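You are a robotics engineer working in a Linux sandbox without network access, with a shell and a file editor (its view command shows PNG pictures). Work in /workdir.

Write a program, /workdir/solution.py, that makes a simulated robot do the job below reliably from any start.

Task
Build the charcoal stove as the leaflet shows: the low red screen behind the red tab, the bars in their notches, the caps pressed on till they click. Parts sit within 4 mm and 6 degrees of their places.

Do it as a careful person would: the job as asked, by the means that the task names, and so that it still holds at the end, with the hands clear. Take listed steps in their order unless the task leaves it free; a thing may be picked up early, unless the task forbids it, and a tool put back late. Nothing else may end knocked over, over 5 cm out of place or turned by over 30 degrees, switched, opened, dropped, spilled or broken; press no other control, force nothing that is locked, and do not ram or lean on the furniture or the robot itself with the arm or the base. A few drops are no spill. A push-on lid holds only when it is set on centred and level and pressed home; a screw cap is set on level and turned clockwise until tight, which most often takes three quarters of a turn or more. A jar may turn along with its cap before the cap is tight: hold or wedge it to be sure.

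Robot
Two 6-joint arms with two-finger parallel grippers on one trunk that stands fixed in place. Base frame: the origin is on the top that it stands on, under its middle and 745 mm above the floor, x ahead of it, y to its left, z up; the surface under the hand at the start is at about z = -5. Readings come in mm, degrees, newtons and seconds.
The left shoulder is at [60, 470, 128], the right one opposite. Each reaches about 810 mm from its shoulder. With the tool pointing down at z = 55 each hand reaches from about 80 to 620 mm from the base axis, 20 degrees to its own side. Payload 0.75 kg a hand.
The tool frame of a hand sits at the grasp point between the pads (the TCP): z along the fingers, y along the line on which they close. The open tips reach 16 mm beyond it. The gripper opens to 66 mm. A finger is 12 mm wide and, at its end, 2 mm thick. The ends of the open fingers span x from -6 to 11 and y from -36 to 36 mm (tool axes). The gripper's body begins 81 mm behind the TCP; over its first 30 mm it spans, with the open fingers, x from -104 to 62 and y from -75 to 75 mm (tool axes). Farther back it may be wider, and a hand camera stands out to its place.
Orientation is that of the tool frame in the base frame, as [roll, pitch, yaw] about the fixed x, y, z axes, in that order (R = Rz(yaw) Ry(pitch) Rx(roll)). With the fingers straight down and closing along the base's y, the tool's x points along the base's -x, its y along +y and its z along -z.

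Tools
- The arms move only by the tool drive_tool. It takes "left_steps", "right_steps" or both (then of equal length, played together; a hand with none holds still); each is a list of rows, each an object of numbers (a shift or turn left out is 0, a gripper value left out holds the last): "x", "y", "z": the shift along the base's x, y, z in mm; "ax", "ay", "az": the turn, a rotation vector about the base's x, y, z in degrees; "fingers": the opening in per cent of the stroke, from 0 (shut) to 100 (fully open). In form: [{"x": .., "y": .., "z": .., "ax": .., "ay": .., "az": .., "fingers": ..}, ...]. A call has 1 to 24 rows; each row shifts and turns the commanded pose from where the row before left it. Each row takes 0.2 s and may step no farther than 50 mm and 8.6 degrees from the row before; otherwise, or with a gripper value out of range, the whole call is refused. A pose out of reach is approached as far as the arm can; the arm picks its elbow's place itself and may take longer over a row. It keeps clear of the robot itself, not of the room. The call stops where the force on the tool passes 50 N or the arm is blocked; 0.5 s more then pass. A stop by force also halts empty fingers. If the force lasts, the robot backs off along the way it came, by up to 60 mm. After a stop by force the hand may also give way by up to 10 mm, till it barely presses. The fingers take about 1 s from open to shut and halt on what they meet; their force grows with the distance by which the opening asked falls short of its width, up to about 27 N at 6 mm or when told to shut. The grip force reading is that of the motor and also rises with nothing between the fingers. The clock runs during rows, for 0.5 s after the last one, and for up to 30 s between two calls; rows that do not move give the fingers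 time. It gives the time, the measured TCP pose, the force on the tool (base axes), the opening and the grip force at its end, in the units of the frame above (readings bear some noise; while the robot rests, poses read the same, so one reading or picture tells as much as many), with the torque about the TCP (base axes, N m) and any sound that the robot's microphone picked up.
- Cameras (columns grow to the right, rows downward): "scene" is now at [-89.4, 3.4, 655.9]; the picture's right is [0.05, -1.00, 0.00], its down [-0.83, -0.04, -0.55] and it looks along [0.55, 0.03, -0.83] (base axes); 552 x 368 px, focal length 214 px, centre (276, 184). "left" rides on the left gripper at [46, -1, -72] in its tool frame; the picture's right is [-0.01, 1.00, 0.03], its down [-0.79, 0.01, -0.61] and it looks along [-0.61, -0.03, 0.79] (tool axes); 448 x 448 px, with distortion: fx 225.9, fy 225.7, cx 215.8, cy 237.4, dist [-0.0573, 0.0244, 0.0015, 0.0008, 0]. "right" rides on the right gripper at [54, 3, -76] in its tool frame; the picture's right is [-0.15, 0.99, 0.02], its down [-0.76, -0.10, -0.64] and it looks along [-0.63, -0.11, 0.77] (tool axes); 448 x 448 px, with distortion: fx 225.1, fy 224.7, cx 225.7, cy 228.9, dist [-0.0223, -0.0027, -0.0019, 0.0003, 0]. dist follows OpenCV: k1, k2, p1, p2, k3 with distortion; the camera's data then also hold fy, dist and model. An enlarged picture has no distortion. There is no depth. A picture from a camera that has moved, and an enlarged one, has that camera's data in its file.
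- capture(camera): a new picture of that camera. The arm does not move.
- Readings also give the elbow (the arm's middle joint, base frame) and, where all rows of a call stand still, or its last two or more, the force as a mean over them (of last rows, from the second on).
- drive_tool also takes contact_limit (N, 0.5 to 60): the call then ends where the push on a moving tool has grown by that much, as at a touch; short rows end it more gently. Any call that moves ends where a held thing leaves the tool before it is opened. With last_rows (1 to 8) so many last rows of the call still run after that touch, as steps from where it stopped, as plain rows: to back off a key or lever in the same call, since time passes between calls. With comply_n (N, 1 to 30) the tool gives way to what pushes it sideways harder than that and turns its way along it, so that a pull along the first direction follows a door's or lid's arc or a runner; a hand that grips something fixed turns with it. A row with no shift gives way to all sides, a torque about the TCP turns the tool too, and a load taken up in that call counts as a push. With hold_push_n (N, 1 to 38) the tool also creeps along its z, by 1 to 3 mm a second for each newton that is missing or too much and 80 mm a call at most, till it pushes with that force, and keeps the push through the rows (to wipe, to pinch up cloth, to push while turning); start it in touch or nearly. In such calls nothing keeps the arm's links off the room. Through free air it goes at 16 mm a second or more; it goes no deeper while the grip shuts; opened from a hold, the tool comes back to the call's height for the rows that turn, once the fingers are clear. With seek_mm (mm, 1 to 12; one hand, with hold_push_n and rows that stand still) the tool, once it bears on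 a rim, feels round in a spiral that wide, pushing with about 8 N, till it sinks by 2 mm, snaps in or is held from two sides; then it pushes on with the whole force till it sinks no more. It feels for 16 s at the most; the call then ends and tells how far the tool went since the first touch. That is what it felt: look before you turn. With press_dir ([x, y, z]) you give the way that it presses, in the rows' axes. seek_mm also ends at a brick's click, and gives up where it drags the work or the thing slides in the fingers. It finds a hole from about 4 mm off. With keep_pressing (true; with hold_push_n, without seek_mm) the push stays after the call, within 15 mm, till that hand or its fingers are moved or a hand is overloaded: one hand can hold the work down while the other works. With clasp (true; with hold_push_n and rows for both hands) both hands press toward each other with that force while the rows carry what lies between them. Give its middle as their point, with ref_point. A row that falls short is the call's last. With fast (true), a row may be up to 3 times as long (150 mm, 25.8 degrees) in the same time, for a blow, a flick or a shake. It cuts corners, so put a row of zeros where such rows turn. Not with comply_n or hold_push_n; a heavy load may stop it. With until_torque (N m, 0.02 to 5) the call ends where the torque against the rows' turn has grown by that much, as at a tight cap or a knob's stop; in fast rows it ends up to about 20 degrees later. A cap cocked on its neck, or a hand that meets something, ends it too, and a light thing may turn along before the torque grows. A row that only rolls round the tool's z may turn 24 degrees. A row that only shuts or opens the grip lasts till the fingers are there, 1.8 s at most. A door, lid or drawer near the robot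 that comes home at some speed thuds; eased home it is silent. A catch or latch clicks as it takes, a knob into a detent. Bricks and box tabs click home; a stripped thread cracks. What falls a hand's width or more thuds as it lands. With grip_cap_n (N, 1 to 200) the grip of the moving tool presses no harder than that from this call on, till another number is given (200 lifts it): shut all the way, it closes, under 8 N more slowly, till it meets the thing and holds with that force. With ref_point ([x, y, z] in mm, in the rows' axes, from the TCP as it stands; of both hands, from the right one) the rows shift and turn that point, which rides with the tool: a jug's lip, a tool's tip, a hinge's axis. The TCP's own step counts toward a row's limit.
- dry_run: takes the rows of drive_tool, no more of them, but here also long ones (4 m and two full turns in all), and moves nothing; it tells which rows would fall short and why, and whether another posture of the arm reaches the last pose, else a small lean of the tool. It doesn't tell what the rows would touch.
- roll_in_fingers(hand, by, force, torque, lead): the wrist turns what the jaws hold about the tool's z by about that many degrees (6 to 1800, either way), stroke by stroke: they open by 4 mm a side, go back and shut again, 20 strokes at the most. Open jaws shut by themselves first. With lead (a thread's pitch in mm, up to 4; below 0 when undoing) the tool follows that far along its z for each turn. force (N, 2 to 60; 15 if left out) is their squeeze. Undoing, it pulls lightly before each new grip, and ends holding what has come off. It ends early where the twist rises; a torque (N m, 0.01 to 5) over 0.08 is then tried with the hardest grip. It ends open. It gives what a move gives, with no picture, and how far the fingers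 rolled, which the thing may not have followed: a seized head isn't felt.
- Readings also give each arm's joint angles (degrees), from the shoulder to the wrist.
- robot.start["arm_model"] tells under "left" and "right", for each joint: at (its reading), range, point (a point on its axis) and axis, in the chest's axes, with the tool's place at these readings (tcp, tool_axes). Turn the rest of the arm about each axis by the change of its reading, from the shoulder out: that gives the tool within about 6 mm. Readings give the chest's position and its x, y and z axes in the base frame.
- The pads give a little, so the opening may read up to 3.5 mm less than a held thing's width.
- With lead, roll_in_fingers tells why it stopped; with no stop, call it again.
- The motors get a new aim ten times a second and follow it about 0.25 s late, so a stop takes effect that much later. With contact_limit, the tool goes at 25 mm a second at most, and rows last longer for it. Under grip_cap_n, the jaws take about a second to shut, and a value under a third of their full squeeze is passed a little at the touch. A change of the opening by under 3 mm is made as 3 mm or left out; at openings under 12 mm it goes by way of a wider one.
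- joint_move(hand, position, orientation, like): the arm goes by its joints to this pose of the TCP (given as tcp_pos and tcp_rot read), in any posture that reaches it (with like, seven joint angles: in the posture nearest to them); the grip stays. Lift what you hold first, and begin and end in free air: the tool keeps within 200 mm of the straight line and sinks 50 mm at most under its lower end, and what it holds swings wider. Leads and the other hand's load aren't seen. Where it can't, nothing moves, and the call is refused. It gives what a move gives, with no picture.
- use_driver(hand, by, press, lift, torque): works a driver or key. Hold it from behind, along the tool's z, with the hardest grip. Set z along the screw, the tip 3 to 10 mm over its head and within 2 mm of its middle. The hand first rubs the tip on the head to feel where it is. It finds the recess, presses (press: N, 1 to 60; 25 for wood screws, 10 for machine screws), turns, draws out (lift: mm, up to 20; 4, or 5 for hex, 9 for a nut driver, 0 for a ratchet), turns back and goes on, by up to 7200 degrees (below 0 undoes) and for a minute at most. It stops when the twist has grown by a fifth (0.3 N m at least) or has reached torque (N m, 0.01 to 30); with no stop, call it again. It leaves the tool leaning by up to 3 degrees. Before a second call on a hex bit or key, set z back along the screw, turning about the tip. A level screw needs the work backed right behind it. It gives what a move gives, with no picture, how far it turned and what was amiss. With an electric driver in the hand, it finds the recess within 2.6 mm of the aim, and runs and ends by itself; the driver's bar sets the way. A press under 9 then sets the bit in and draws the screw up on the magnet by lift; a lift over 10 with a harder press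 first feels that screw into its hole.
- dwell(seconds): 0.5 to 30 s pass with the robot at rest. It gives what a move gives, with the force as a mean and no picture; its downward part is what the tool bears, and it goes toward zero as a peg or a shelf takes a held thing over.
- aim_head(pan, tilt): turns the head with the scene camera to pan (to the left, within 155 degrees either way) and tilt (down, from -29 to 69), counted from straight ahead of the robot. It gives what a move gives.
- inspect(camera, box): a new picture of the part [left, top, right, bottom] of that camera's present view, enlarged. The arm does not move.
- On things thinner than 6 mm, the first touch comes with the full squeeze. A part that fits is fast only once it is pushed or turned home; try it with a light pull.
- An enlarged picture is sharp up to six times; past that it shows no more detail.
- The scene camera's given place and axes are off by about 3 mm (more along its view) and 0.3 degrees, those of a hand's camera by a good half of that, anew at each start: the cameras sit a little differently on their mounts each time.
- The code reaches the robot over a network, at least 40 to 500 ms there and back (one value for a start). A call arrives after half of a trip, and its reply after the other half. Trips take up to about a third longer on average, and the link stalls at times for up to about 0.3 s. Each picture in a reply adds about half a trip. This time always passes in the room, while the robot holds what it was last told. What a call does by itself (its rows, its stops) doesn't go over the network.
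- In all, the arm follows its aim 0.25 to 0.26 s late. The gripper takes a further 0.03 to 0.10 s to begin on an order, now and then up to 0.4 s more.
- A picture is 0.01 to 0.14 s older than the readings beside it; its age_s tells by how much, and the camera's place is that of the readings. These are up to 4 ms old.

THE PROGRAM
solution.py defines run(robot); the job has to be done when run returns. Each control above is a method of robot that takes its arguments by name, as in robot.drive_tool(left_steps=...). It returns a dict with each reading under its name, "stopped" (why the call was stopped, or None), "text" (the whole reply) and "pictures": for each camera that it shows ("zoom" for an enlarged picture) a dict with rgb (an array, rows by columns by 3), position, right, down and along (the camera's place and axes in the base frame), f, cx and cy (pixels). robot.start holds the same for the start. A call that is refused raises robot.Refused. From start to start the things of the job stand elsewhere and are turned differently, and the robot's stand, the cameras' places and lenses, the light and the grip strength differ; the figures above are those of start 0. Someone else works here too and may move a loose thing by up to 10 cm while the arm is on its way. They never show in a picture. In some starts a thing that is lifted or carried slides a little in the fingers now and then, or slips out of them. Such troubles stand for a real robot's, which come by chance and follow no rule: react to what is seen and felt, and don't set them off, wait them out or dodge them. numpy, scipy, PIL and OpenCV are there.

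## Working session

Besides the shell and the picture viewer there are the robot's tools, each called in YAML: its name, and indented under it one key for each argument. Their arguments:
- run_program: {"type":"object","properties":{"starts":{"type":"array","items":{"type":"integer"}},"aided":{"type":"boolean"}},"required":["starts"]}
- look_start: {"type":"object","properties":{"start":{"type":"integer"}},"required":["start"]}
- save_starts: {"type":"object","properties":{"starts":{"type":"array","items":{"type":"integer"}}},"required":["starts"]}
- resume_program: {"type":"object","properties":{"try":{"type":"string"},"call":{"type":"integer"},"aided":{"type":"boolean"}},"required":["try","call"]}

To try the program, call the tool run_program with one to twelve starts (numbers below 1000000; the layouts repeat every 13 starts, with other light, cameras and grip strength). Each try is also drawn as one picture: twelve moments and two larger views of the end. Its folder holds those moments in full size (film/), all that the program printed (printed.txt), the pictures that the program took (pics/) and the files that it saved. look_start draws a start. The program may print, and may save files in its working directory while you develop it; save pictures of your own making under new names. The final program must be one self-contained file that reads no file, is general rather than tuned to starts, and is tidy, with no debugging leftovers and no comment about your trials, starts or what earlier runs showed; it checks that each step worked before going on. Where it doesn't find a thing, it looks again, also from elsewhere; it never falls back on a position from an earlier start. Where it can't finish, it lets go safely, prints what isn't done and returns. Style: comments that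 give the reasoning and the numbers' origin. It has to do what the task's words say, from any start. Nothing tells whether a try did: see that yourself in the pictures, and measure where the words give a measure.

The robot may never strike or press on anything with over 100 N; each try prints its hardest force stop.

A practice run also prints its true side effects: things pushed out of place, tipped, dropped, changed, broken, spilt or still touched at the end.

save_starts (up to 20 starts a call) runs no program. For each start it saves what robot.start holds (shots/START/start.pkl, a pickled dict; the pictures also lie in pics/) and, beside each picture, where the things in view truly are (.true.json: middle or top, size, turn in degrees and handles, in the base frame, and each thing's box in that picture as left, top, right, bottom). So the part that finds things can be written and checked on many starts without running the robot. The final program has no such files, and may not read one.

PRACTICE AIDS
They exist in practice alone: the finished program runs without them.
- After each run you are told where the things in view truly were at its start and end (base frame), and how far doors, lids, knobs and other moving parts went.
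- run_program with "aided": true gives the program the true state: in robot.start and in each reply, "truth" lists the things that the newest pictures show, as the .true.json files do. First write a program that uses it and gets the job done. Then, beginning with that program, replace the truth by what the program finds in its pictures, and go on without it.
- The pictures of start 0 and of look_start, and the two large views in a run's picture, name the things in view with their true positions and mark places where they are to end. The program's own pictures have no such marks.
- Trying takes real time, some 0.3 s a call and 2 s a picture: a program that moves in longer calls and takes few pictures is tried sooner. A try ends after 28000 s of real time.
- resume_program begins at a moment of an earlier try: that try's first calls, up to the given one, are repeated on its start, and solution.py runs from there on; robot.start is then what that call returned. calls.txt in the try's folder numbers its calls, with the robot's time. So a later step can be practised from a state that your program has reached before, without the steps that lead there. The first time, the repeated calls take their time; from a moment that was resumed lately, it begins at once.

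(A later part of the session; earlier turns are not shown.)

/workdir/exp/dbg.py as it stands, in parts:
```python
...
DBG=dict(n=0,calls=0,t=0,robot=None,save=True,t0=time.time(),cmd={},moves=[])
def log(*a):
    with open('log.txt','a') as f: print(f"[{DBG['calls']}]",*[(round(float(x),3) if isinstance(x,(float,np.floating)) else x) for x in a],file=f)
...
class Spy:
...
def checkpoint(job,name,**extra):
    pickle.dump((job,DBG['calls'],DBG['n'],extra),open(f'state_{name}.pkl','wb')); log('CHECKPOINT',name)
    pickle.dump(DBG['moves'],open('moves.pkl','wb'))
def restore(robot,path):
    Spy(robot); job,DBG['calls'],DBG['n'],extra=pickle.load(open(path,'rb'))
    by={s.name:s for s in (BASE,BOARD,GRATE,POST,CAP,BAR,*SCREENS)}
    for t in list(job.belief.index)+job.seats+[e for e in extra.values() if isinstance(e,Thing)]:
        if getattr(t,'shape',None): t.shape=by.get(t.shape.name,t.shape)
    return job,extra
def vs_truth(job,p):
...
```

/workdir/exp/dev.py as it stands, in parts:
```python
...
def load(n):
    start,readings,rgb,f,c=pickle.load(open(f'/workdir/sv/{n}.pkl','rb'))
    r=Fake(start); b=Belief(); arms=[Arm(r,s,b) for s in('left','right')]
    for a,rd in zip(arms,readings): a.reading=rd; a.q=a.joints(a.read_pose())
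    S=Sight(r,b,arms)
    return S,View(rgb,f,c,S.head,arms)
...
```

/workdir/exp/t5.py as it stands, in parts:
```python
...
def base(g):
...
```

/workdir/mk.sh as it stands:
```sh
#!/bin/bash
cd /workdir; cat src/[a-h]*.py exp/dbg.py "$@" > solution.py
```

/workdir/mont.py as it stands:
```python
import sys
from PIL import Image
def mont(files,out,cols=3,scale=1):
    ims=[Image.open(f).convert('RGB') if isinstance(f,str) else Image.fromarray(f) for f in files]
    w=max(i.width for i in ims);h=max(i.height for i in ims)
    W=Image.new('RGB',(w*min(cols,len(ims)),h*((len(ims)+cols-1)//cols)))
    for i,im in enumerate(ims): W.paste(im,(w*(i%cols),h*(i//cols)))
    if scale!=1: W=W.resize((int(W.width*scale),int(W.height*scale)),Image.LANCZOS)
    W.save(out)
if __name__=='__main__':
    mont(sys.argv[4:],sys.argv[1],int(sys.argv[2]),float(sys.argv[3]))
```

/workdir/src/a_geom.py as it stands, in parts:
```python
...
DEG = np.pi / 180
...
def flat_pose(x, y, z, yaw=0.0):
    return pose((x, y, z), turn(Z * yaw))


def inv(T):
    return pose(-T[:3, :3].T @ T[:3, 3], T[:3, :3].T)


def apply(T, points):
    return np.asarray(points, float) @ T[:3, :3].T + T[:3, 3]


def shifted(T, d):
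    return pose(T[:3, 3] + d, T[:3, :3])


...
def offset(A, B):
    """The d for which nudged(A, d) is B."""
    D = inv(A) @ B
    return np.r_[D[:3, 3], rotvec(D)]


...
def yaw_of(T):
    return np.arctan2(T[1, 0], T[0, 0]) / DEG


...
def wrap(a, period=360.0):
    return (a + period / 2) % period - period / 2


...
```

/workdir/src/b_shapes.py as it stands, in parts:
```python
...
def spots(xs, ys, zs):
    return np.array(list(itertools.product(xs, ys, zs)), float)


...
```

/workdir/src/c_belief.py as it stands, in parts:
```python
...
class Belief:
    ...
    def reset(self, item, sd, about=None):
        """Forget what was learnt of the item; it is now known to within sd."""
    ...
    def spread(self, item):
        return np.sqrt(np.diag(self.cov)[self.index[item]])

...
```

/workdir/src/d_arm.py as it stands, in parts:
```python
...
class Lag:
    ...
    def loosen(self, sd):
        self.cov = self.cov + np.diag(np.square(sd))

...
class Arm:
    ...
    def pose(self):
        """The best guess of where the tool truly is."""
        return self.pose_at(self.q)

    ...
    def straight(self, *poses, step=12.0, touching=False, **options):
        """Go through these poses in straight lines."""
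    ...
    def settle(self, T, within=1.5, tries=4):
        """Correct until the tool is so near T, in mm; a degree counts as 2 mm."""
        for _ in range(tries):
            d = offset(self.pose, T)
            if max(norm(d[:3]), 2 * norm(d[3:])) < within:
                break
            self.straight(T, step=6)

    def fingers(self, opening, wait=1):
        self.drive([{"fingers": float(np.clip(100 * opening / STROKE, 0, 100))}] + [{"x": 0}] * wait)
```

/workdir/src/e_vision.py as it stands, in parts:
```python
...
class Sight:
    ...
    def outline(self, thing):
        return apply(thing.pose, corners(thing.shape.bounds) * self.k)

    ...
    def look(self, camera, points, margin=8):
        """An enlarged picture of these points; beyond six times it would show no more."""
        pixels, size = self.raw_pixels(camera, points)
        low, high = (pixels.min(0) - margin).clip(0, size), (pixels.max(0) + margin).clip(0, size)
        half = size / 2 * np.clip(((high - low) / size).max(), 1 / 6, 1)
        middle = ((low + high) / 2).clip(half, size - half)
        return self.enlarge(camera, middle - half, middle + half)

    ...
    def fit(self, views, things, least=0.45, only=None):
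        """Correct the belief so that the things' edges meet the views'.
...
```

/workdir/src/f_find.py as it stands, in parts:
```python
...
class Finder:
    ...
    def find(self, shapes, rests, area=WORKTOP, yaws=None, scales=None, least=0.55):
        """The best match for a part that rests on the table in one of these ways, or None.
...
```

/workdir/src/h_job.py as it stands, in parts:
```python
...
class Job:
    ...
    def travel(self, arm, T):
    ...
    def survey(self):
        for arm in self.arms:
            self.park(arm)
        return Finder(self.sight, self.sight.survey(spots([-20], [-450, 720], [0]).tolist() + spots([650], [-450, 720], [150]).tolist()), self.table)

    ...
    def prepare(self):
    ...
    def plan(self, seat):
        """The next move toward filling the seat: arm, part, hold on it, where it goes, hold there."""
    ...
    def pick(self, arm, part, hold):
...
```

View /workdir/start0/pics/000_scene.png

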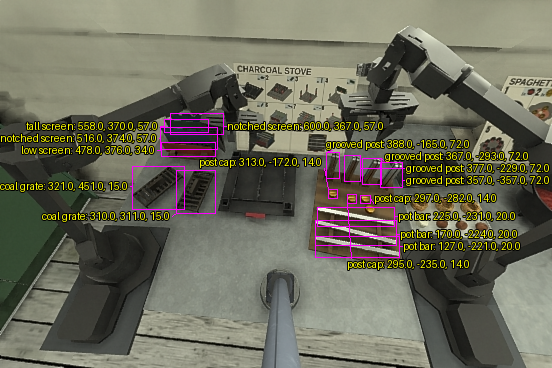

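```bash
cd /workdir && ls runs/014_start0 runs/014_start0/dbg runs/015_start0 && grep -v calib runs/014_start0/log.txt | tail -50 | cut -c1-200
```

```text
runs/014_start0:
calls.txt
dbg
film
film.png
log.txt
moves.pkl
pics
printed.txt
record.pkl
solution.py
state_grates.pkl
state_prep.pkl

runs/014_start0/dbg:
001.jpg
002.jpg
003.jpg
004.jpg
005.jpg
006.jpg
007.jpg
008.jpg
009.jpg
010.jpg
011.jpg
012.jpg
013.jpg
014.jpg
015.jpg
016.jpg
017.jpg
018.jpg
019.jpg
020.jpg
021.jpg
022.jpg
023.jpg
024.jpg
025.jpg
026.jpg
027.jpg
028.jpg
029.jpg

runs/015_start0:
calls.txt
dbg
film
film.png
log.txt
moves.pkl
pics
printed.txt
record.pkl
solution.py
state_prep.pkl
[64] grate [316.38 452.72  -5.52] est-true [-4.62  1.73 -0.71] yaw 0.7 tilt 0.0/0
[64] CHECKPOINT prep
[64] plan right grate -> right grate left [316. 453.  -6.] {'width': 12, 'slack': 20, 'tilt': 0, 'cost': 0.0, 'tips': array([ 0.,  0., 22.])} 0.001
[66]       mv l n=22 [ -21.5  275.6 -111.3] err [-1.3  1.3  4.4] [ 0.5  2.1 -0.6] F [ 1. -1.  5.] w 66.1
[67]    fit#18 grate left q=0.89 zz=0.9 
[67] seen [ 0.21 -0.03 -0.24  0.02 -0.01 -0.05] [2.1  1.59 0.32 0.13 0.11 0.19] est-true [-4.78  1.87 -0.95] yaw 0.6 tilt 0.1/0
[69]       mv l n=4 [  1.5  -1.2 -18.2] err [0.2 0.  0.7] [0.1 0.2 0.4] F [2. 0. 5.] w 32.9
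[70]       mv l n=4 [ -0.2  -0.  -25.3] err [ 0.4 -0.2  0.1] [-0.2 -0.2  0.1] F [ 1. -1.  5.] w 32.9
[71] grip 12.2 12.51 27.2 [-0.02 -0.08  0.27  0.15 -0.21 -0.07]
[72]       mv l n=3 [ 0. -0. 20.] err [-2.7  0.1 -3.8] [ 0.1  0.7 -0.3] F [  1.  -1. -14.] w 12.2
[74]       mv l n=25 [  33.  -410.4   29.3] err [ 1.7  0.2 -5.2] [ 2.2 -0.  -0.3] F [ 0. -1.  0.] w 12.2
[75]    fit#19 base left q=0.87 zz=0.9 
[75]    fit#20 grate left q=0.92 zz=0.1 
[75] inhand [ 0.02  0.05  0.05 -0.16  0.11 -0.09] [0.16 0.15 0.36 0.2  0.12 0.25] est-true [-3.91  2.09 -0.48] yaw -0.1 tilt 2.3/2
[76]    fit#21 base scene q=0.93 zz=0.5 
[76]    fit#22 grate scene q=0.93 zz=0.3 
[76] inhand [ 0.03 -0.    0.01  0.02 -0.02  0.01] [0.14 0.14 0.36 0.17 0.11 0.25] est-true [-4.    2.12 -0.4 ] yaw -0.1 tilt 2.2/2
[77]       mv l n=2 [-1.4  0.2 -5.9] err [ 2.3  2.4 -4.2] [ 0.6 -0.2  0.2] F [ 11. -18.  -5.] w 12.2
[78]       mv l n=1 [-2.3 -2.4  4.2] err [-0.6  0.7 -2. ] [0.2 0.2 0.1] F [  2.  -2. -11.] w 12.2
[79]       mv l n=1 [ 0.6 -0.7  2. ] err [ 0.2 -0.2  0.1] [-0.   0.  -0.3] F [  2.  -2. -11.] w 12.2
[80]       mv l n=5 [ -0.2   0.2 -16.6] err [-1.3  0.9  2.1] [-0.4 -0.4  0.3] F [-7.  8. -4.] w 12.2
[80] down [  -1.1     0.6     1.09    0.59   -0.54 -179.67]
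[82]       mv l n=4 [ 1.2 -1.  37.9] err [ 3.3 -2.3  5.6] [-0.6 -0.4 -0.1] F [-0. -2. -6.] w 32.2
[84]    fit#23 grate left+scene q=0.96 zz=4.7 
[84] placed [-1.58  0.82 -0.04 -0.02  0.14  0.19]
[84] plan left grate -> left grate left [305. 312.  -5.] {'width': 12, 'slack': 20, 'tilt': 0, 'cost': 0.0, 'tips': array([ 0.,  0., 22.])} 0.001
[85]       mv l n=16 [-44.  271.7 -24.2] err [-0.8 -0.7 11.4] [-0.9 -0.2  0.4] F [ 8. -5.  0.] w 32.2
[87]    fit#24 grate left q=0.91 zz=1.3 
[87] seen [ 0.28  0.16 -0.1   0.08 -0.17  0.03] [1.83 1.62 0.29 0.12 0.11 0.19] est-true [-4.87  1.19 -0.79] yaw 0.1 tilt 0.2/0
[89]       mv l n=5 [  0.5   0.7 -25.8] err [-0.4 -0.9  0.7] [-0.2  0.1  0.4] F [ 2. -0.  4.] w 32.9
[90]       mv l n=4 [  0.4   0.9 -25.4] err [-0.1 -0.8 -0.3] [ 0.1 -0.2 -0.2] F [ 3. -1.  4.] w 32.9
[91] grip 12.2 12.516 27.1 [ 0.17 -0.39  1.   -0.21 -0.06  0.58]
[92]       mv l n=3 [ 0. -0. 20.] err [-1.8  1.1 -3.1] [0.3 0.5 0.2] F [  1.  -0. -12.] w 12.2
[93]       mv l n=15 [  45.9 -183.4   28.5] err [ 2.1  0.2 -3.2] [ 0.5 -0.4  0.2] F [ 0. -2. -0.] w 12.2
[94]    fit#25 base left q=0.95 zz=0.4 
[94]    fit#26 grate left q=0.90 zz=0.2 
[94] inhand [-0.06  0.11 -0.22  0.09  0.14  0.38] [0.14 0.14 0.34 0.2  0.11 0.24] est-true [-3.47  1.73 -0.7 ] yaw -0.1 tilt 0.6/1
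[95]    fit#27 base scene q=0.95 zz=0.4 
[95]    fit#28 grate scene q=0.85 zz=3.0 
[95] inhand [ 0.03  0.05  0.07 -0.    0.03 -0.01] [0.13 0.14 0.34 0.17 0.1  0.24] est-true [-3.65  1.42 -0.51] yaw -0.1 tilt 0.6/1
[96]       mv l n=2 [-1.9  0.2 -7.9] err [ 0.3  1.2 -1.7] [-0.  -0.   0.1] F [ 2. -2. -0.] w 12.2
[97]       mv l n=1 [-0.3 -1.2  1.7] err [-0.4 -0.7  0.9] [ 0.2  0.2 -0.1] F [-7.  8. -4.] w 12.2
[98]       mv l n=1 [ 0.4  0.7 -0.9] err [ 0.3 -0.7 -1.1] [-0.  -0.  -0.1] F [ 8. -9. -6.] w 12.2
[99]       mv l n=1 [-0.3  0.7  1.1] err [-0.6  2.3 -2. ] [0.4 0.  0.3] F [ 10. -12.  -7.] w 12.2
[100]       mv l n=4 [  0.6  -2.2 -14.5] err [ 0.1 -0.5  4.3] [-0.5 -0.3 -0.2] F [ 1. -2.  0.] w 12.2
[100] down [  0.31  -0.81   3.31  -0.48   0.72 179.77]
[102]       mv l n=4 [ 0.9  1.1 36.4] err [ 3.1 -1.1  3.1] [-0.4 -0.7  0.3] F [ 0. -0. -6.] w 32.2
[104]    fit#29 grate left+scene q=0.96 zz=3.5 
[104] placed [-0.25 -0.7   0.12 -0.01  0.13 -0.53]
[104] CHECKPOINT grates
```

```bash
cd /workdir && cat > exp/e8.py <<'EOF'
def hover(job,seat):
    S=job.sight
    for i in range(3):
        arm,part,h0,goal,h1=job.plan(seat)
        try:
            job.pick(arm,part,h0); break
        except Trouble as t:
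            log('TROUBLE',t)
            f=job.survey(); S.things.remove(part)
            p=f.find([part.shape],[flat_pose(0,0,part.value[2,3])]); log('refound',p and p.pose[:3,3])
    job.travel(arm,shifted(job.goal(arm,goal,h1),Z*(goal.entry+14)))
    for cam in (arm.camera,S.head):
        v=S.look(cam,np.vstack([S.outline(part),S.outline(goal)]),10)
        S.fit([v],[job.base]); b=part.value; S.fit([v],[part]); log('inhand',offset(b,part.value),job.belief.spread(part),vs_truth(job,part))
    return arm,part,goal,h1
def run(robot):
    job=Job(Spy(robot)); tr=DBG['truth']
    job.prepare(); DBG['truth']=tr
    checkpoint(job,'prep')
    for seat in job.seats[:2]:
        arm,part,goal,h1=hover(job,seat)
        G=job.goal(arm,goal,h1)
        arm.settle(shifted(G,Z*(goal.entry+3)),.8)
        arm.straight(shifted(G,Z*-1),step=4,touching=True)
        log('down',offset(goal.pose,part.pose))
        arm.fingers(h1.grasp.width+h1.grasp.slack)
        part.value,part.parent,arm.load,seat.part=goal.value,job.base,None,part; job.belief.reset(part,[1,1,1,1,1,1])
        arm.lag.loosen([.3,0,.2,0]); arm.straight(goal.pose@h1.back)
        S=job.sight; S.fit([S.look(c,S.outline(part)) for c in (arm.camera,S.head)],[part]); log('placed',offset(goal.pose,part.pose))
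    checkpoint(job,'grates')
    arm,part,goal,h1=hover(job,job.seats[5])
    checkpoint(job,'hover',arm=arm,part=part,goal=goal,h1=h1)
    G=job.goal(arm,goal,h1); T=shifted(G,Z*(goal.entry+6))
    for i in range(10): arm.straight(T)
    for i in range(6):
        arm.straight(shifted(T,Z*8)); arm.straight(T,step=4)
    checkpoint(job,'end')
EOF
./mk.sh exp/e8.py
```

```text
(no output)
```

run_program:
  starts: [0]
  aided: true

```text
start 0: the program crashed; ended at 213 s after 90 calls; force stops 0; side effects: none; picture: runs/016_start0/film.png
truly, at the start (base frame, mm): coal grate middle [310.0, 311.0, 15.0], turned 82.0 degrees; coal grate middle [321.0, 451.0, 15.0], turned 56.0 degrees; low screen middle [478.0, 376.0, 34.0], turned 86.0 degrees; notched screen middle [516.0, 374.0, 57.0], turned -94.0 degrees; notched screen middle [600.0, 367.0, 57.0], turned -94.0 degrees; tall screen middle [558.0, 370.0, 57.0], turned -94.0 degrees; grooved post middle [388.0, -165.0, 72.0], turned 81.0 degrees; grooved post middle [377.0, -229.0, 72.0], turned 81.0 degrees; grooved post middle [367.0, -293.0, 72.0], turned 81.0 degrees; grooved post middle [357.0, -357.0, 72.0], turned -6.0 degrees; pot bar middle [127.0, -221.0, 20.0], turned 81.0 degrees; pot bar middle [170.0, -224.0, 20.0], turned 76.0 degrees; pot bar middle [225.0, -231.0, 20.0], turned 80.0 degrees; post cap middle [313.0, -172.0, 14.0], turned -133.0 degrees; post cap middle [295.0, -235.0, 14.0], turned -114.0 degrees; post cap middle [297.0, -282.0, 14.0], turned 138.0 degrees
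truly, at the end (base frame, mm): coal grate middle [354.0, 140.0, 35.0], turned 87.0 degrees; coal grate middle [350.0, 41.0, 34.0], turned 88.0 degrees; low screen middle [478.0, 376.0, 34.0], turned 86.0 degrees; notched screen middle [516.0, 374.0, 57.0], turned -94.0 degrees; notched screen middle [600.0, 367.0, 57.0], turned -94.0 degrees; tall screen middle [558.0, 370.0, 57.0], turned -94.0 degrees; grooved post middle [388.0, -165.0, 72.0], turned 81.0 degrees; grooved post middle [377.0, -229.0, 72.0], turned 81.0 degrees; grooved post middle [367.0, -293.0, 72.0], turned 81.0 degrees; grooved post middle [357.0, -357.0, 72.0], turned -6.0 degrees; pot bar middle [127.0, -221.0, 20.0], turned 81.0 degrees; pot bar middle [170.0, -224.0, 20.0], turned 76.0 degrees; pot bar middle [225.0, -231.0, 20.0], turned 80.0 degrees; post cap middle [313.0, -172.0, 14.0], turned -133.0 degrees; post cap middle [295.0, -235.0, 14.0], turned -114.0 degrees; post cap middle [297.0, -282.0, 14.0], turned 138.0 degrees
Traceback (most recent call last):
  File "solution.py", line 1428, in run
    arm,part,goal,h1=hover(job,seat)
                     ~~~~~^^^^^^^^^^
  File "solution.py", line 1418, in hover
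    job.travel(arm,shifted(job.goal(arm,goal,h1),Z*(goal.entry+14)))
    ~~~~~~~~~~^^^^^^^^^^^^^^^^^^^^^^^^^^^^^^^^^^^^^^^^^^^^^^^^^^^^^^
  File "solution.py", line 1144, in travel
    raise Trouble(f"the {arm.side} arm was stopped: {stopped}")
<run_path>.Trouble: the left arm was stopped: stopped in row 13 (left hand): the held thing left the tool; the commanded pose is now the measured one
```

```bash
cd /workdir; grep -v calib runs/016_start0/log.txt | sed -n '/CHECKPOINT prep/,$p' | cut -c1-200; python3 -c "
import pickle
f=open('runs/016_start0/record.pkl','rb')
while True:
    try: n,k,r=pickle.load(f)
    except EOFError: break
print(r['text'][:1500]); print(r.keys())
"
```

```text
[63] CHECKPOINT prep
[63] plan right grate -> right grate left [315. 451.  -5.] {'width': 12, 'slack': 20, 'tilt': 0, 'cost': 0.0, 'tips': array([ 0.,  0., 22.])} 0.001
[64]       mv l n=22 [ -29.5  372.2 -133. ] err [1.3 0.3 0.4] [ 0.1 -0.2  0.2] F [10. -2.  0.] w 66.1
[65]    fit#18 grate left q=0.89 zz=0.4 
[65] seen [ 0.35 -0.05 -0.05  0.08 -0.06 -0.03] [2.11 1.61 0.32 0.12 0.11 0.19] est-true [-6.51  0.24 -0.53] yaw 0.5 tilt 0.1/0
[67]       mv l n=3 [ -1.3  -0.6 -14.9] err [0.6 0.2 0.4] [-0.  -0.2  0. ] F [ 2. -0.  5.] w 32.9
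[68]       mv l n=4 [ -0.7  -0.2 -25.1] err [-0.3 -0.4 -0.3] [-0.  0. -0.] F [ 1. -0.  4.] w 32.9
[69] grip 12.2 12.523 27.6 [ 0.44 -0.85  1.51  0.14  0.2   0.04]
[70]       mv l n=3 [-0.  0. 20.] err [-2.3  0.2 -3.1] [0.1 0.7 0.1] F [  1.  -1. -13.] w 12.2
[72]       mv l n=25 [  32.5 -410.5   28.4] err [-2.2  0.3 -1.7] [ 0.4  0.5 -0.2] F [ 2. -1.  1.] w 12.2
[73]    fit#19 base left q=0.84 zz=2.3 
[73]    fit#20 grate left q=0.94 zz=0.1 
[73] inhand [-0.02 -0.01  0.2  -0.16  0.1   0.05] [0.2  0.18 0.45 0.2  0.12 0.25] est-true [-6.14  0.41  0.16] yaw 0.1 tilt 0.7/1
[74]    fit#21 base scene q=0.95 zz=0.4 
[74]    fit#22 grate scene q=0.92 zz=0.2 
[74] inhand [ 0.02 -0.01 -0.01  0.   -0.03  0.01] [0.16 0.17 0.44 0.17 0.1  0.25] est-true [-6.18  0.43  0.23] yaw 0.1 tilt 0.7/1
[75]       mv l n=2 [ 2.3  0.2 -9.2] err [ 0.4 -0.1 -0.8] [ 0.2 -0.   0. ] F [ 1. -2. -0.] w 12.2
[76]       mv l n=1 [-0.4  0.   0.8] err [ 0.4  0.1 -0.6] [ 0.1 -0.   0. ] F [  7. -10.  -5.] w 12.2
[77]       mv lT n=4 [ -0.4  -0.  -15.9] err [0.4 0.1 1.1] [ 0.2 -0.  -0. ] F [ 1. -3.  2.] w 12.2
[77] down [  0.36   0.25   0.14   0.01  -0.31 179.99]
[79]       mv l n=4 [ 0.1 -0.1 40.3] err [ 1.1 -0.5  4.6] [-0.4 -0.2  0. ] F [ 0. -1. -6.] w 32.2
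[81]    fit#23 grate left+scene q=0.96 zz=0.7 
[81] placed [ 0.02  0.33  0.19 -0.14  0.16 -0.03]
[81] plan left grate -> left grate left [303. 310.  -5.] {'width': 12, 'slack': 20, 'tilt': 0, 'cost': 0.0, 'tips': array([ 0.,  0., 22.])} 0.001
[82]       mv l n=16 [-41.7 270.3 -23.2] err [0.4 0.5 1.1] [ 0.  -0.3  0.1] F [ 8. -6. -1.] w 32.2
[84]    fit#24 grate left q=0.90 zz=0.8 
[84] seen [ 0.54 -0.22 -0.09  0.11 -0.07  0.12] [1.85 1.62 0.29 0.12 0.11 0.19] est-true [-7.08 -0.53 -0.35] yaw -0.0 tilt 0.2/0
[86]       mv l n=3 [ -1.3  -0.2 -15.5] err [ 0.9 -0.2  1.6] [-0.2 -0.4 -0.2] F [ 1. -1.  5.] w 32.9
[87]       mv l n=4 [ -1.    0.2 -26.3] err [ 0.1 -0.4 -0.5] [-0.1 -0.1  0.2] F [ 1. -1.  5.] w 32.9
[88] grip 12.2 12.52 26.4 [ 0.25 -0.33  1.15 -0.06  0.03 -0.25]
[89]       mv l n=3 [ 0.  0. 20.] err [-1.8  1.2 -3.6] [0.4 0.6 0.1] F [  1.  -0. -13.] w 12.2
[90] STOP stopped in row 13 (left hand): the held thing left the tool; the commanded pose is now the measured one
[90]       mv l n=15 [  45.9 -183.8   28.9] err [ 1.5 -1.2 16.4] [-0.4 -0.2 -0.1] F [ 1. -1.  0.] w 0.0
time_s: 213.1
left_tcp_pos: [351.0, 122.1, 97.3]
left_tcp_rot: [-177.5, 0.0, 176.9]
left_force: [1.3, -0.8, 0.0]
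left_moment: [0.03, 0.0, 0.02]
left_grip_width: 0.0
left_grasp_force: 21.5
left_joint angles: [49.3, 20.7, 0.0, 86.9, 1.9, 70.7, 45.6]
left_elbow: [164.7, 347.2, 387.9]
right_tcp_pos: [287.4, -642.1, 332.4]
right_tcp_rot: [-179.6, 20.2, 143.5]
right_force: [0.4, -0.5, 1.2]
right_moment: [0.07, 0.0, 0.02]
right_grip_width: 66.1
right_grasp_force: 0.0
right_joint angles: [-36.9, -24.2, 0.0, 96.0, -0.3, 88.1, -0.5]
right_elbow: [4.9, -429.1, 425.9]
left joints allow a turn about the tool's z of: [220.0, -130.0]
chest position: [0.1, 0.1, 128.0]
chest axes: [[1.0, 0.0, 0.0], [0.0, 1.0, 0.0], [0.0, 0.0, 1.0]]
head pan, tilt: [11.9, 58.0]
stopped in row 13 (left hand): the held thing left the tool; the commanded pose is now the measured one
dict_keys(['stopped', 'text', 'time_s', 'left_tcp_pos', 'left_tcp_rot', 'left_force', 'left_moment', 'left_grip_width', 'left_grasp_force', 'left_joint angles', 'left_elbow', 'right_tcp_pos', 'right_tcp_rot', 'right_force', 'right_moment', 'right_grip_width', 'right_grasp_force', 'right_joint angles', 'right_elbow', "left joints allow a turn about the tool's z of", 'chest position', 'chest axes', 'head pan, tilt', 'stopped in row 13 (left hand)', 'truth', 'pictures'])
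```

View /workdir/runs/016_start0/film.png

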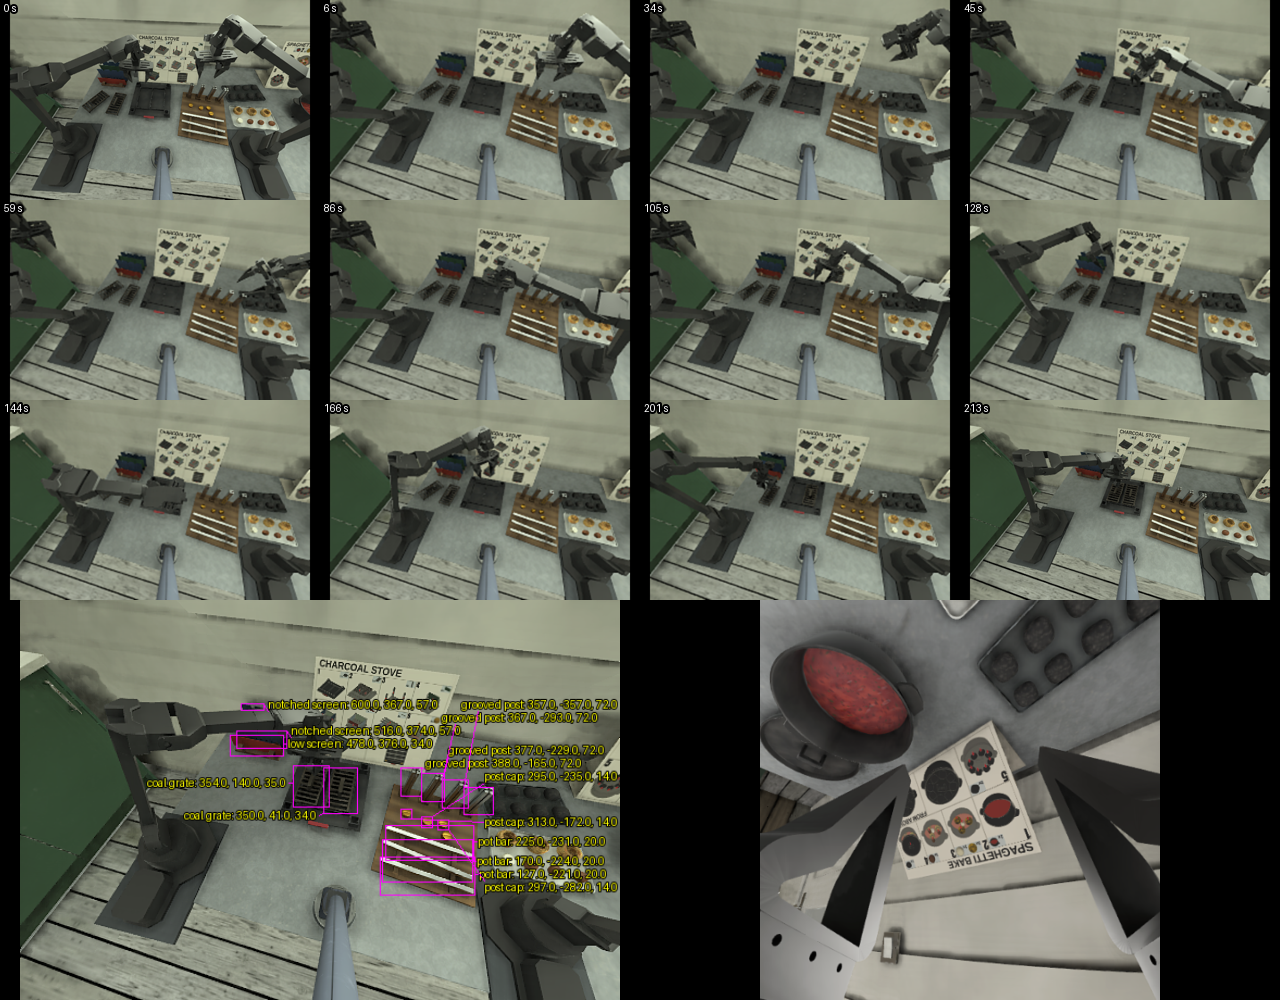

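```bash
cd /workdir
sed -n '1,/^    return arm,part,goal,h1/p' exp/e8.py > exp/hover.py
cat > exp/e9.py <<'EOF'
def run(robot):
    job,_=restore(robot,'/workdir/runs/016_start0/state_prep.pkl')
    arm,part,goal,h1=hover(job,job.seats[5])
    checkpoint(job,'hover',arm=arm,part=part,goal=goal,h1=h1)
    G=job.goal(arm,goal,h1); T=shifted(G,Z*(goal.entry+6))
    for i in range(10): arm.straight(T)
    for i in range(6):
        arm.straight(shifted(T,Z*8)); arm.straight(T,step=4)
    checkpoint(job,'end',arm=arm,part=part,goal=goal,h1=h1)
EOF
./mk.sh exp/hover.py exp/e9.py
```

```text
(no output)
```

resume_program:
  try: "016_start0"
  call: 63
  aided: true

```text
start 0: the program ran to its end; ended at 215 s after 33 calls; force stops 0; side effects: stove post is still touched; picture: runs/017_start0/film.png
truly, at the start (base frame, mm): coal grate middle [310.0, 311.0, 15.0], turned 82.0 degrees; coal grate middle [321.0, 451.0, 15.0], turned 56.0 degrees; low screen middle [478.0, 376.0, 34.0], turned 86.0 degrees; notched screen middle [516.0, 374.0, 57.0], turned -94.0 degrees; notched screen middle [600.0, 367.0, 57.0], turned -94.0 degrees; tall screen middle [558.0, 370.0, 57.0], turned -94.0 degrees; grooved post middle [388.0, -165.0, 72.0], turned 81.0 degrees; grooved post middle [377.0, -229.0, 72.0], turned 81.0 degrees; grooved post middle [367.0, -293.0, 72.0], turned 81.0 degrees; grooved post middle [357.0, -357.0, 72.0], turned -6.0 degrees; pot bar middle [127.0, -221.0, 20.0], turned 81.0 degrees; pot bar middle [170.0, -224.0, 20.0], turned 76.0 degrees; pot bar middle [225.0, -231.0, 20.0], turned 80.0 degrees; post cap middle [313.0, -172.0, 14.0], turned -133.0 degrees; post cap middle [295.0, -235.0, 14.0], turned -114.0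 degrees; post cap middle [297.0, -282.0, 14.0], turned 138.0 degrees
truly, at the end (base frame, mm): coal grate middle [310.0, 311.0, 15.0], turned 82.0 degrees; coal grate middle [321.0, 451.0, 15.0], turned 56.0 degrees; low screen middle [478.0, 376.0, 34.0], turned 86.0 degrees; notched screen middle [516.0, 374.0, 57.0], turned -94.0 degrees; notched screen middle [600.0, 367.0, 57.0], turned -94.0 degrees; tall screen middle [558.0, 370.0, 57.0], turned -94.0 degrees; grooved post middle [243.0, -16.0, 110.0], turned 88.0 degrees; grooved post middle [377.0, -229.0, 72.0], turned 81.0 degrees; grooved post middle [367.0, -293.0, 72.0], turned 81.0 degrees; grooved post middle [357.0, -357.0, 72.0], turned -6.0 degrees; pot bar middle [127.0, -221.0, 20.0], turned 81.0 degrees; pot bar middle [170.0, -224.0, 20.0], turned 76.0 degrees; pot bar middle [225.0, -231.0, 20.0], turned 80.0 degrees; post cap middle [313.0, -172.0, 14.0], turned -133.0 degrees; post cap middle [295.0, -235.0, 14.0], turned -114.0 degrees; post cap middle [297.0, -282.0, 14.0], turned 138.0 degrees
```

```bash
cd /workdir; cut -c1-200 runs/017_start0/log.txt; python3 mont.py m1.png 3 1 runs/017_start0/dbg/*.jpg
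```

```text
[63] plan front right post -> front right post right [ 382. -165.    6.] {'width': 20, 'slack': 18, 'tilt': 0, 'cost': 0.0, 'tips': array([ 0,  0, 65])} 0.001
[64]       mv l n=23 [-62.4 561.6 122.2] err [-1.3  0.9  1. ] [-0.  -0.1  0.5] F [6. 3. 7.] w 66.1
[65]       mv r n=19 [  95.5  475.6 -155.1] err [-1.8 -1.7  0.5] [-0.2  0.1  0. ] F [-6. -6. -2.] w 66.1
[66]    fit#18 post right q=0.96 zz=4.6 
[66] seen [ 0.91  0.22 -0.38  0.07  0.1   2.65] [1.3  1.35 0.35 0.16 0.11 0.33] est-true [-5.42 -0.29  0.03] yaw -0.3 tilt 0.1/0
[68]       mv r n=3 [  2.7   0.5 -15.7] err [ 0.2 -1.1  0.6] [-0.2  0.3 -0.3] F [1. 0. 3.] w 39.1
[69]       mv r n=9 [ -0.2   1.1 -71.9] err [ 0.2 -1.   0.3] [-0.   0.1  0.1] F [ 0. -0.  5.] w 39.1
[70] grip 20.2 20.872 26.8 [ 0.72 -0.53  0.27 -0.09 -0.07 -0.  ]
[71]       mv r n=4 [ 0.  0. 30.] err [ 0.2 -0.1 -4.9] [-0.4  0.3  0. ] F [ 2.  1. -6.] w 20.2
[72]       mv r n=12 [-145.5  148.4   20.4] err [-1.1  0.4  1.3] [ 0.2  0.  -0.2] F [0. 1. 3.] w 20.2
[73]    fit#19 base right q=0.93 zz=1.3 
[73]    fit#20 post right q=0.87 zz=0.4 
[73] inhand [-0.64  0.52 -0.33  0.34  0.49  0.27] [0.2  0.24 0.53 0.18 0.07 0.52] est-true [-5.58 -0.87 -0.54] yaw 0.3 tilt 0.8/1
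[74]    fit#21 base scene q=0.94 zz=0.3 
[74]    fit#22 post scene q=0.95 zz=0.4 
[74] inhand [-0.02 -0.1  -0.03 -0.08  0.01  0.05] [0.19 0.19 0.52 0.16 0.07 0.45] est-true [-5.61 -0.89  0.46] yaw 0.3 tilt 0.7/1
[74] CHECKPOINT hover
[75]       mv r n=1 [ 1.1  0.  -8.9] err [ 0.8 -0.1  0.2] [-0.1  0.   0.1] F [1. 0. 3.] w 20.2
[76]       mv r n=1 [-0.8  0.1 -0.2] err [ 0.3 -0.  -1.1] [-0.1  0.1  0. ] F [ 4. 10. -2.] w 20.2
[77]       mv r n=1 [-0.3  0.   1.1] err [ 0.4 -0.3 -0.1] [-0.  0.  0.] F [ 4. 10. -3.] w 20.2
[78]       mv r n=1 [-0.4  0.3  0.1] err [0.2 0.8 0.8] [ 0.2 -0.   0. ] F [-1. -3. -3.] w 20.2
[79]       mv r n=1 [-0.2 -0.8 -0.8] err [ 0.7  0.2 -0.1] [-0.  -0.1  0. ] F [5. 7. 1.] w 20.2
[80]       mv r n=1 [-0.7 -0.2  0.1] err [-0.1  0.1 -0.4] [-0.  0.  0.] F [ 6. 13. -1.] w 20.2
[81]       mv r n=1 [ 0.1 -0.1  0.4] err [-0.1  0.7  1.6] [ 0.4 -0.1  0. ] F [ 6. 16.  0.] w 20.2
[82]       mv r n=1 [ 0.1 -0.7 -1.6] err [ 0.9  0.  -0.5] [0.2 0.1 0. ] F [-1. -5. -1.] w 20.2
[83]       mv r n=1 [-0.9 -0.   0.5] err [-0.1 -0.4 -1.5] [-0.2  0.2  0. ] F [ -5. -12.  -5.] w 20.2
[84]       mv r n=1 [0.1 0.4 1.5] err [-0.4  0.4 -1.4] [-0.1  0.1 -0.1] F [ 3.  8. -3.] w 20.2
[85]       mv r n=1 [ 0.4 -0.4  9.4] err [ 0.5 -0.7 -1.4] [-0.1  0.1 -0.1] F [ 1.  3. -7.] w 20.2
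[86]       mv r n=2 [-0.5  0.7 -6.6] err [-0.5 -0.2 -0.1] [ 0.1 -0.   0.1] F [1. 1. 2.] w 20.2
[87]       mv r n=1 [0.5 0.2 8.1] err [ 0.4  0.5 -0. ] [0.1 0.  0.1] F [ 2.  3. -7.] w 20.2
[88]       mv r n=3 [-0.4 -0.5 -8. ] err [ 0.3  0.6 -0.6] [-0.  0.  0.] F [1. 1. 3.] w 20.2
[89]       mv r n=1 [-0.3 -0.6  8.6] err [-0.2  0.3 -1. ] [ 0.1 -0.   0. ] F [ 1.  3. -7.] w 20.2
[90]       mv r n=2 [ 0.2 -0.3 -7. ] err [ 0.   0.2 -0.8] [-0.  0.  0.] F [0. 1. 3.] w 20.2
[91]       mv r n=1 [-0.  -0.2  8.8] err [ 0.   0.4 -0.9] [ 0.1 -0.   0. ] F [ 0.  3. -8.] w 20.2
[92]       mv r n=2 [-0.  -0.4 -7.1] err [ 0.1 -0.1 -0. ] [ 0.1 -0.1  0. ] F [0. 1. 4.] w 20.2
[93]       mv r n=1 [-0.1  0.1  8. ] err [-0.3 -0.6 -1.3] [ 0.1 -0.  -0.1] F [ 0.  2. -7.] w 20.2
[94]       mv r n=2 [ 0.3  0.6 -6.7] err [-0.6 -0.1  0.1] [-0.   0.  -0.1] F [1. 1. 3.] w 20.2
[95]       mv r n=1 [0.6 0.1 7.9] err [-0.4  0.5 -0.6] [-0.   0.  -0.1] F [-0.  3. -7.] w 20.2
[96]       mv r n=2 [ 0.4 -0.5 -7.4] err [-0.6  0.2  0. ] [-0.   0.  -0.1] F [0. 0. 2.] w 20.2
[96] CHECKPOINT end
```

View /workdir/m1.png

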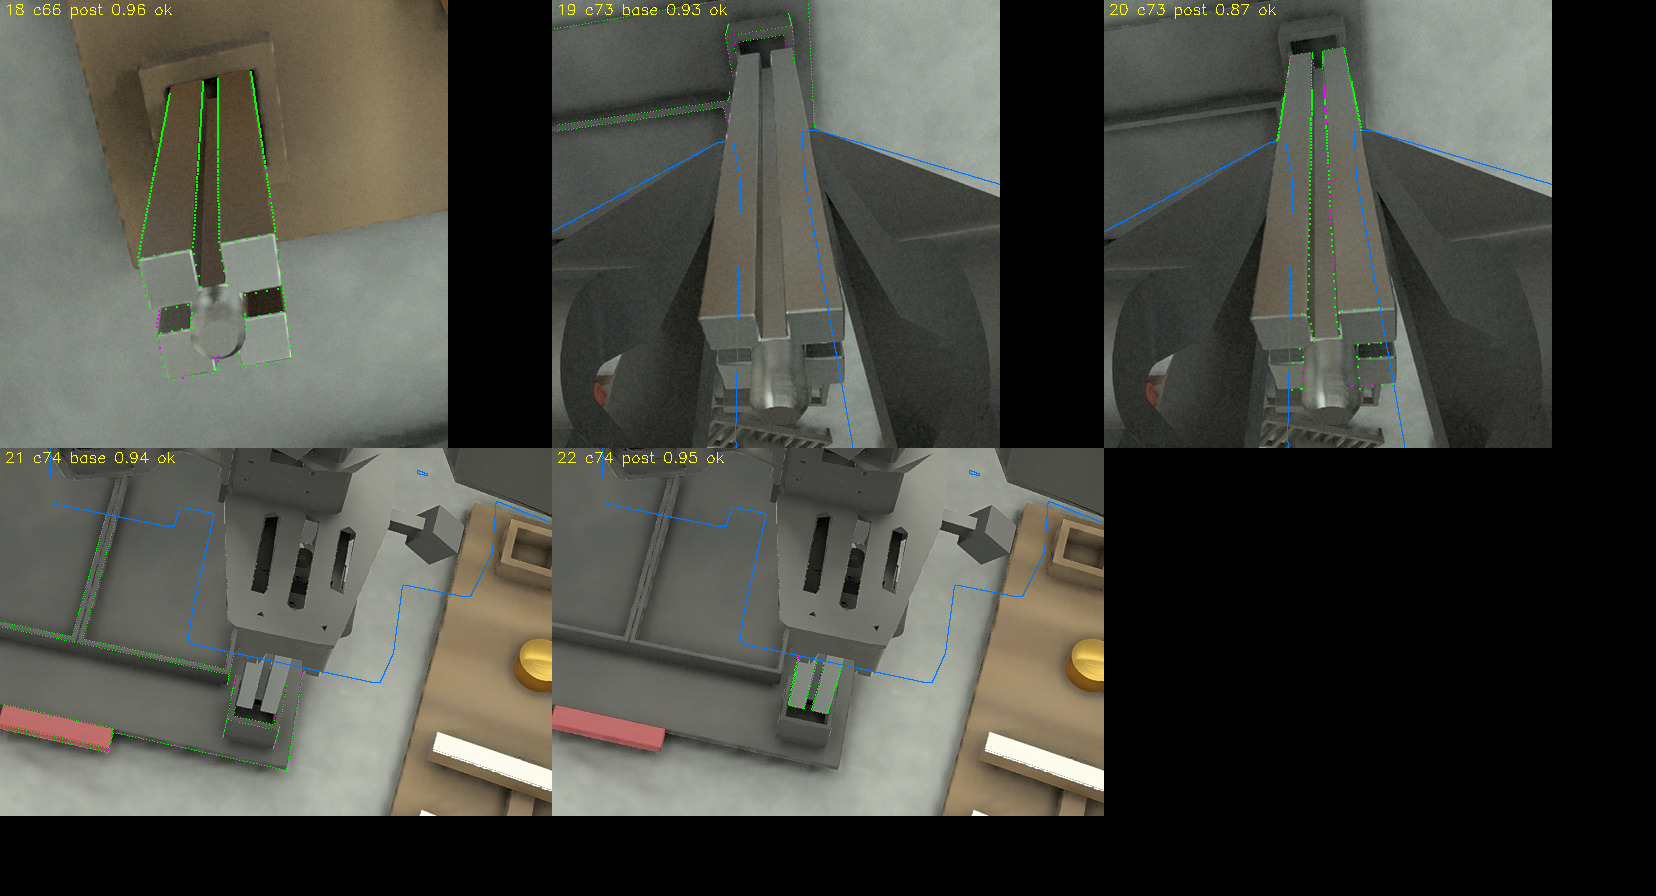

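```bash
cd /workdir && cat > exp/e10.py <<'EOF'
def rel(goal,part):
    T=inv(goal.pose)@part.pose; return np.r_[T[:3,3],T[:2,2]/DEG,wrap(yaw_of(T),90)]
def run(robot):
    job,e=restore(robot,'/workdir/runs/017_start0/state_hover.pkl')
    arm,part,goal,h1=[e[k] for k in('arm','part','goal','h1')]; S=job.sight
    G=job.goal(arm,goal,h1)
    arm.straight(shifted(G,Z*(goal.entry+5)))
    pts=apply(goal.pose,spots([-25,25],[-25,25],[0,50]))
    S.fit([S.look(c,pts) for c in (arm.camera,S.head)],[job.base,part])
    G=job.goal(arm,goal,h1)
    for i in range(12):
        arm.straight(shifted(G,Z*(goal.entry+5)),shifted(G,Z*(goal.entry-5)),step=3,touching=True)
        log('TAP',rel(goal,part)-[0,0,goal.entry,0,0,0])
        arm.straight(shifted(G,Z*(goal.entry+8)),step=5)
    b=part.value;bb=job.base.pose
    S.fit([S.look(c,pts) for c in (arm.camera,S.head)],[job.base,part]); log(offset(b,part.value),offset(bb,job.base.pose))
    checkpoint(job,'end',arm=arm,part=part,goal=goal,h1=h1)
EOF
./mk.sh exp/hover.py exp/e10.py
```

```text
(no output)
```

resume_program:
  try: "017_start0"
  call: 74
  aided: true

```text
start 0: the program ran to its end; ended at 232 s after 29 calls; force stops 0; side effects: stove post is still touched; picture: runs/018_start0/film.png
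truly, at the start (base frame, mm): coal grate middle [310.0, 311.0, 15.0], turned 82.0 degrees; coal grate middle [321.0, 451.0, 15.0], turned 56.0 degrees; low screen middle [478.0, 376.0, 34.0], turned 86.0 degrees; notched screen middle [516.0, 374.0, 57.0], turned -94.0 degrees; notched screen middle [600.0, 367.0, 57.0], turned -94.0 degrees; tall screen middle [558.0, 370.0, 57.0], turned -94.0 degrees; grooved post middle [388.0, -165.0, 72.0], turned 81.0 degrees; grooved post middle [377.0, -229.0, 72.0], turned 81.0 degrees; grooved post middle [367.0, -293.0, 72.0], turned 81.0 degrees; grooved post middle [357.0, -357.0, 72.0], turned -6.0 degrees; pot bar middle [127.0, -221.0, 20.0], turned 81.0 degrees; pot bar middle [170.0, -224.0, 20.0], turned 76.0 degrees; pot bar middle [225.0, -231.0, 20.0], turned 80.0 degrees; post cap middle [313.0, -172.0, 14.0], turned -133.0 degrees; post cap middle [295.0, -235.0, 14.0], turned -114.0 degrees; post cap middle [297.0, -282.0, 14.0], turned 138.0 degrees
truly, at the end (base frame, mm): coal grate middle [310.0, 311.0, 15.0], turned 82.0 degrees; coal grate middle [321.0, 451.0, 15.0], turned 56.0 degrees; low screen middle [478.0, 376.0, 34.0], turned 86.0 degrees; notched screen middle [516.0, 374.0, 57.0], turned -94.0 degrees; notched screen middle [600.0, 367.0, 57.0], turned -94.0 degrees; tall screen middle [558.0, 370.0, 57.0], turned -94.0 degrees; grooved post middle [244.0, -17.0, 110.0], turned 87.0 degrees; grooved post middle [377.0, -229.0, 72.0], turned 81.0 degrees; grooved post middle [367.0, -293.0, 72.0], turned 81.0 degrees; grooved post middle [357.0, -357.0, 72.0], turned -6.0 degrees; pot bar middle [127.0, -221.0, 20.0], turned 81.0 degrees; pot bar middle [170.0, -224.0, 20.0], turned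 76.0 degrees; pot bar middle [225.0, -231.0, 20.0], turned 80.0 degrees; post cap middle [313.0, -172.0, 14.0], turned -133.0 degrees; post cap middle [295.0, -235.0, 14.0], turned -114.0 degrees; post cap middle [297.0, -282.0, 14.0], turned 138.0 degrees
```

```bash
cd /workdir; cut -c1-200 $(ls -d runs/* | tail -1)/log.txt; head -5 runs/017_start0/calls.txt | cut -c1-200; tail -3 runs/017_start0/calls.txt | cut -c1-200
```

```text
[75]       mv r n=1 [ 1.1  0.  -9.9] err [ 0.7  0.2 -0. ] [-0.1  0.   0.1] F [-0.  1.  3.] w 20.2
[77]    fit#23 base+post right+scene q=0.92 zz=21.2 
[78]       mv rT n=5 [ -0.9   0.1 -10.8] err [-0.4 -0.2 -0.2] [ 0.1 -0.1  0.2] F [0. 1. 3.] w 20.2
[78] TAP [-0.27  0.02 -5.23 -0.09 -0.13  0.18]
[79]       mv r n=3 [ 0.4  0.2 13.2] err [-0.5  0.2 -1.7] [0.1 0.  0.1] F [ 1.  2. -6.] w 20.2
[80]       mv rT n=5 [  0.5  -0.2 -11.3] err [ 0.2 -0.3  0.4] [ 0.2 -0.1 -0.2] F [-0.  1.  3.] w 20.2
[80] TAP [ 0.35  0.06 -4.61 -0.1  -0.23 -0.22]
[81]       mv r n=3 [-0.2  0.3 12.6] err [ 0.7 -0.2 -0.4] [ 0.  -0.1  0. ] F [ 0.  3. -6.] w 20.2
[82]       mv rT n=5 [ -0.7   0.2 -12.6] err [-0.3  0.4  0.2] [-0.   0.1 -0. ] F [0. 0. 3.] w 20.2
[82] TAP [-0.51  0.33 -4.86  0.13  0.03 -0.01]
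[83]       mv r n=3 [ 0.3 -0.4 12.8] err [-0.5 -0.5 -1.1] [ 0.1  0.1 -0.1] F [ 2.  3. -7.] w 20.2
[84]       mv rT n=5 [  0.5   0.5 -11.9] err [-0.5  0.1 -0.3] [ 0.1  0.  -0. ] F [1. 1. 3.] w 20.2
[84] TAP [-0.54  0.21 -5.33  0.02 -0.07 -0.02]
[85]       mv r n=3 [ 0.5 -0.1 13.3] err [-0.1  0.6 -0.3] [-0.2  0.1 -0.1] F [ 2.  3. -7.] w 20.2
[86]       mv rT n=5 [  0.1  -0.6 -12.7] err [ 0.2 -0.1 -0.2] [ 0.1 -0.1  0.1] F [-0.  1.  3.] w 20.2
[86] TAP [ 0.3  -0.02 -5.19 -0.08 -0.08  0.08]
[87]       mv r n=3 [-0.2  0.1 13.2] err [ 0.2 -0.4 -0.4] [0.2 0.1 0.3] F [ 1.  3. -6.] w 20.2
[88]       mv rT n=5 [ -0.2   0.4 -12.6] err [-0.5 -0.1  0.2] [ 0.2 -0.1 -0.2] F [1. 2. 2.] w 20.2
[88] TAP [-0.38  0.14 -4.84 -0.09 -0.18 -0.22]
[89]       mv r n=3 [ 0.5  0.1 12.8] err [-0.5  0.  -0.4] [-0.1 -0.1 -0.3] F [ 1.  4. -7.] w 20.2
[90]       mv rT n=5 [  0.5  -0.  -12.6] err [-0.  -0.2 -0.1] [ 0.4 -0.  -0.2] F [1. 1. 3.] w 20.2
[90] TAP [ 0.    0.41 -5.06 -0.01 -0.39 -0.22]
[91]       mv r n=3 [ 0.   0.2 13.1] err [ 0.4 -0.5 -0.1] [ 0.   0.1 -0.2] F [ 2.  5. -6.] w 20.2
[92]       mv rT n=5 [ -0.4   0.5 -12.9] err [-0.6 -0.  -0.1] [ 0.1 -0.1  0.2] F [1. 2. 3.] w 20.2
[92] TAP [-0.5   0.08 -5.1  -0.08 -0.1   0.18]
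[93]       mv r n=3 [ 0.6  0.  13.1] err [-0.5  0.6 -1.3] [-0.  -0.1  0.2] F [ 0.  2. -7.] w 20.2
[94]       mv rT n=5 [  0.5  -0.6 -11.7] err [ 0.1 -0.2 -0.7] [ 0.2  0.1 -0.1] F [1. 4. 3.] w 20.2
[94] TAP [-0.07  0.11 -5.71  0.11 -0.22 -0.12]
[95]       mv r n=3 [-0.1  0.2 13.7] err [-0.2 -0.3 -0.4] [-0.1  0.1 -0.1] F [ 1.  4. -6.] w 20.2
[96]       mv rT n=5 [  0.2   0.3 -12.6] err [-0.5  0.1 -0.4] [ 0.1 -0.1 -0.1] F [1. 3. 2.] w 20.2
[96] TAP [-0.4   0.22 -5.45 -0.08 -0.1  -0.12]
[97]       mv r n=3 [ 0.5 -0.1 13.4] err [-0.3  0.  -0.2] [-0.2  0.1 -0.1] F [ 1.  2. -7.] w 20.2
[98]       mv rT n=5 [  0.3  -0.  -12.8] err [-0.1  0.   0.3] [ 0.1 -0.1 -0. ] F [1. 1. 3.] w 20.2
[98] TAP [-0.01  0.16 -4.66 -0.08 -0.11 -0.02]
[99]       mv r n=3 [ 0.1 -0.  12.7] err [0.  0.2 0.8] [ 0.3 -0.2  0. ] F [ 1.  2. -6.] w 20.2
[100]       mv rT n=6 [ -0.   -0.2 -13.8] err [ 0.2 -0.3  0. ] [ 0.3 -0.  -0. ] F [1. 2. 3.] w 20.2
[100] TAP [ 0.18  0.2  -4.97  0.   -0.32 -0.02]
[101]       mv r n=3 [-0.2  0.3 13. ] err [ 0.2 -0.3 -0.8] [ 0.   0.  -0.4] F [ 2.  3. -7.] w 20.2
[103]    fit#24 base+post right+scene q=0.95 zz=10.6 
[103] [ 0.05 -0.14 -0.04 -0.19 -0.01 -0.15] [ 0.03 -0.01 -0.02  0.01 -0.   -0.  ]
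[103] CHECKPOINT end
1 1.2 s aim_head
2 1.3 s capture
3 6.4 s drive_tool
4 11.2 s drive_tool
5 11.3 s inspect
94 212.4 s drive_tool
95 213.4 s drive_tool
96 214.6 s drive_tool
```

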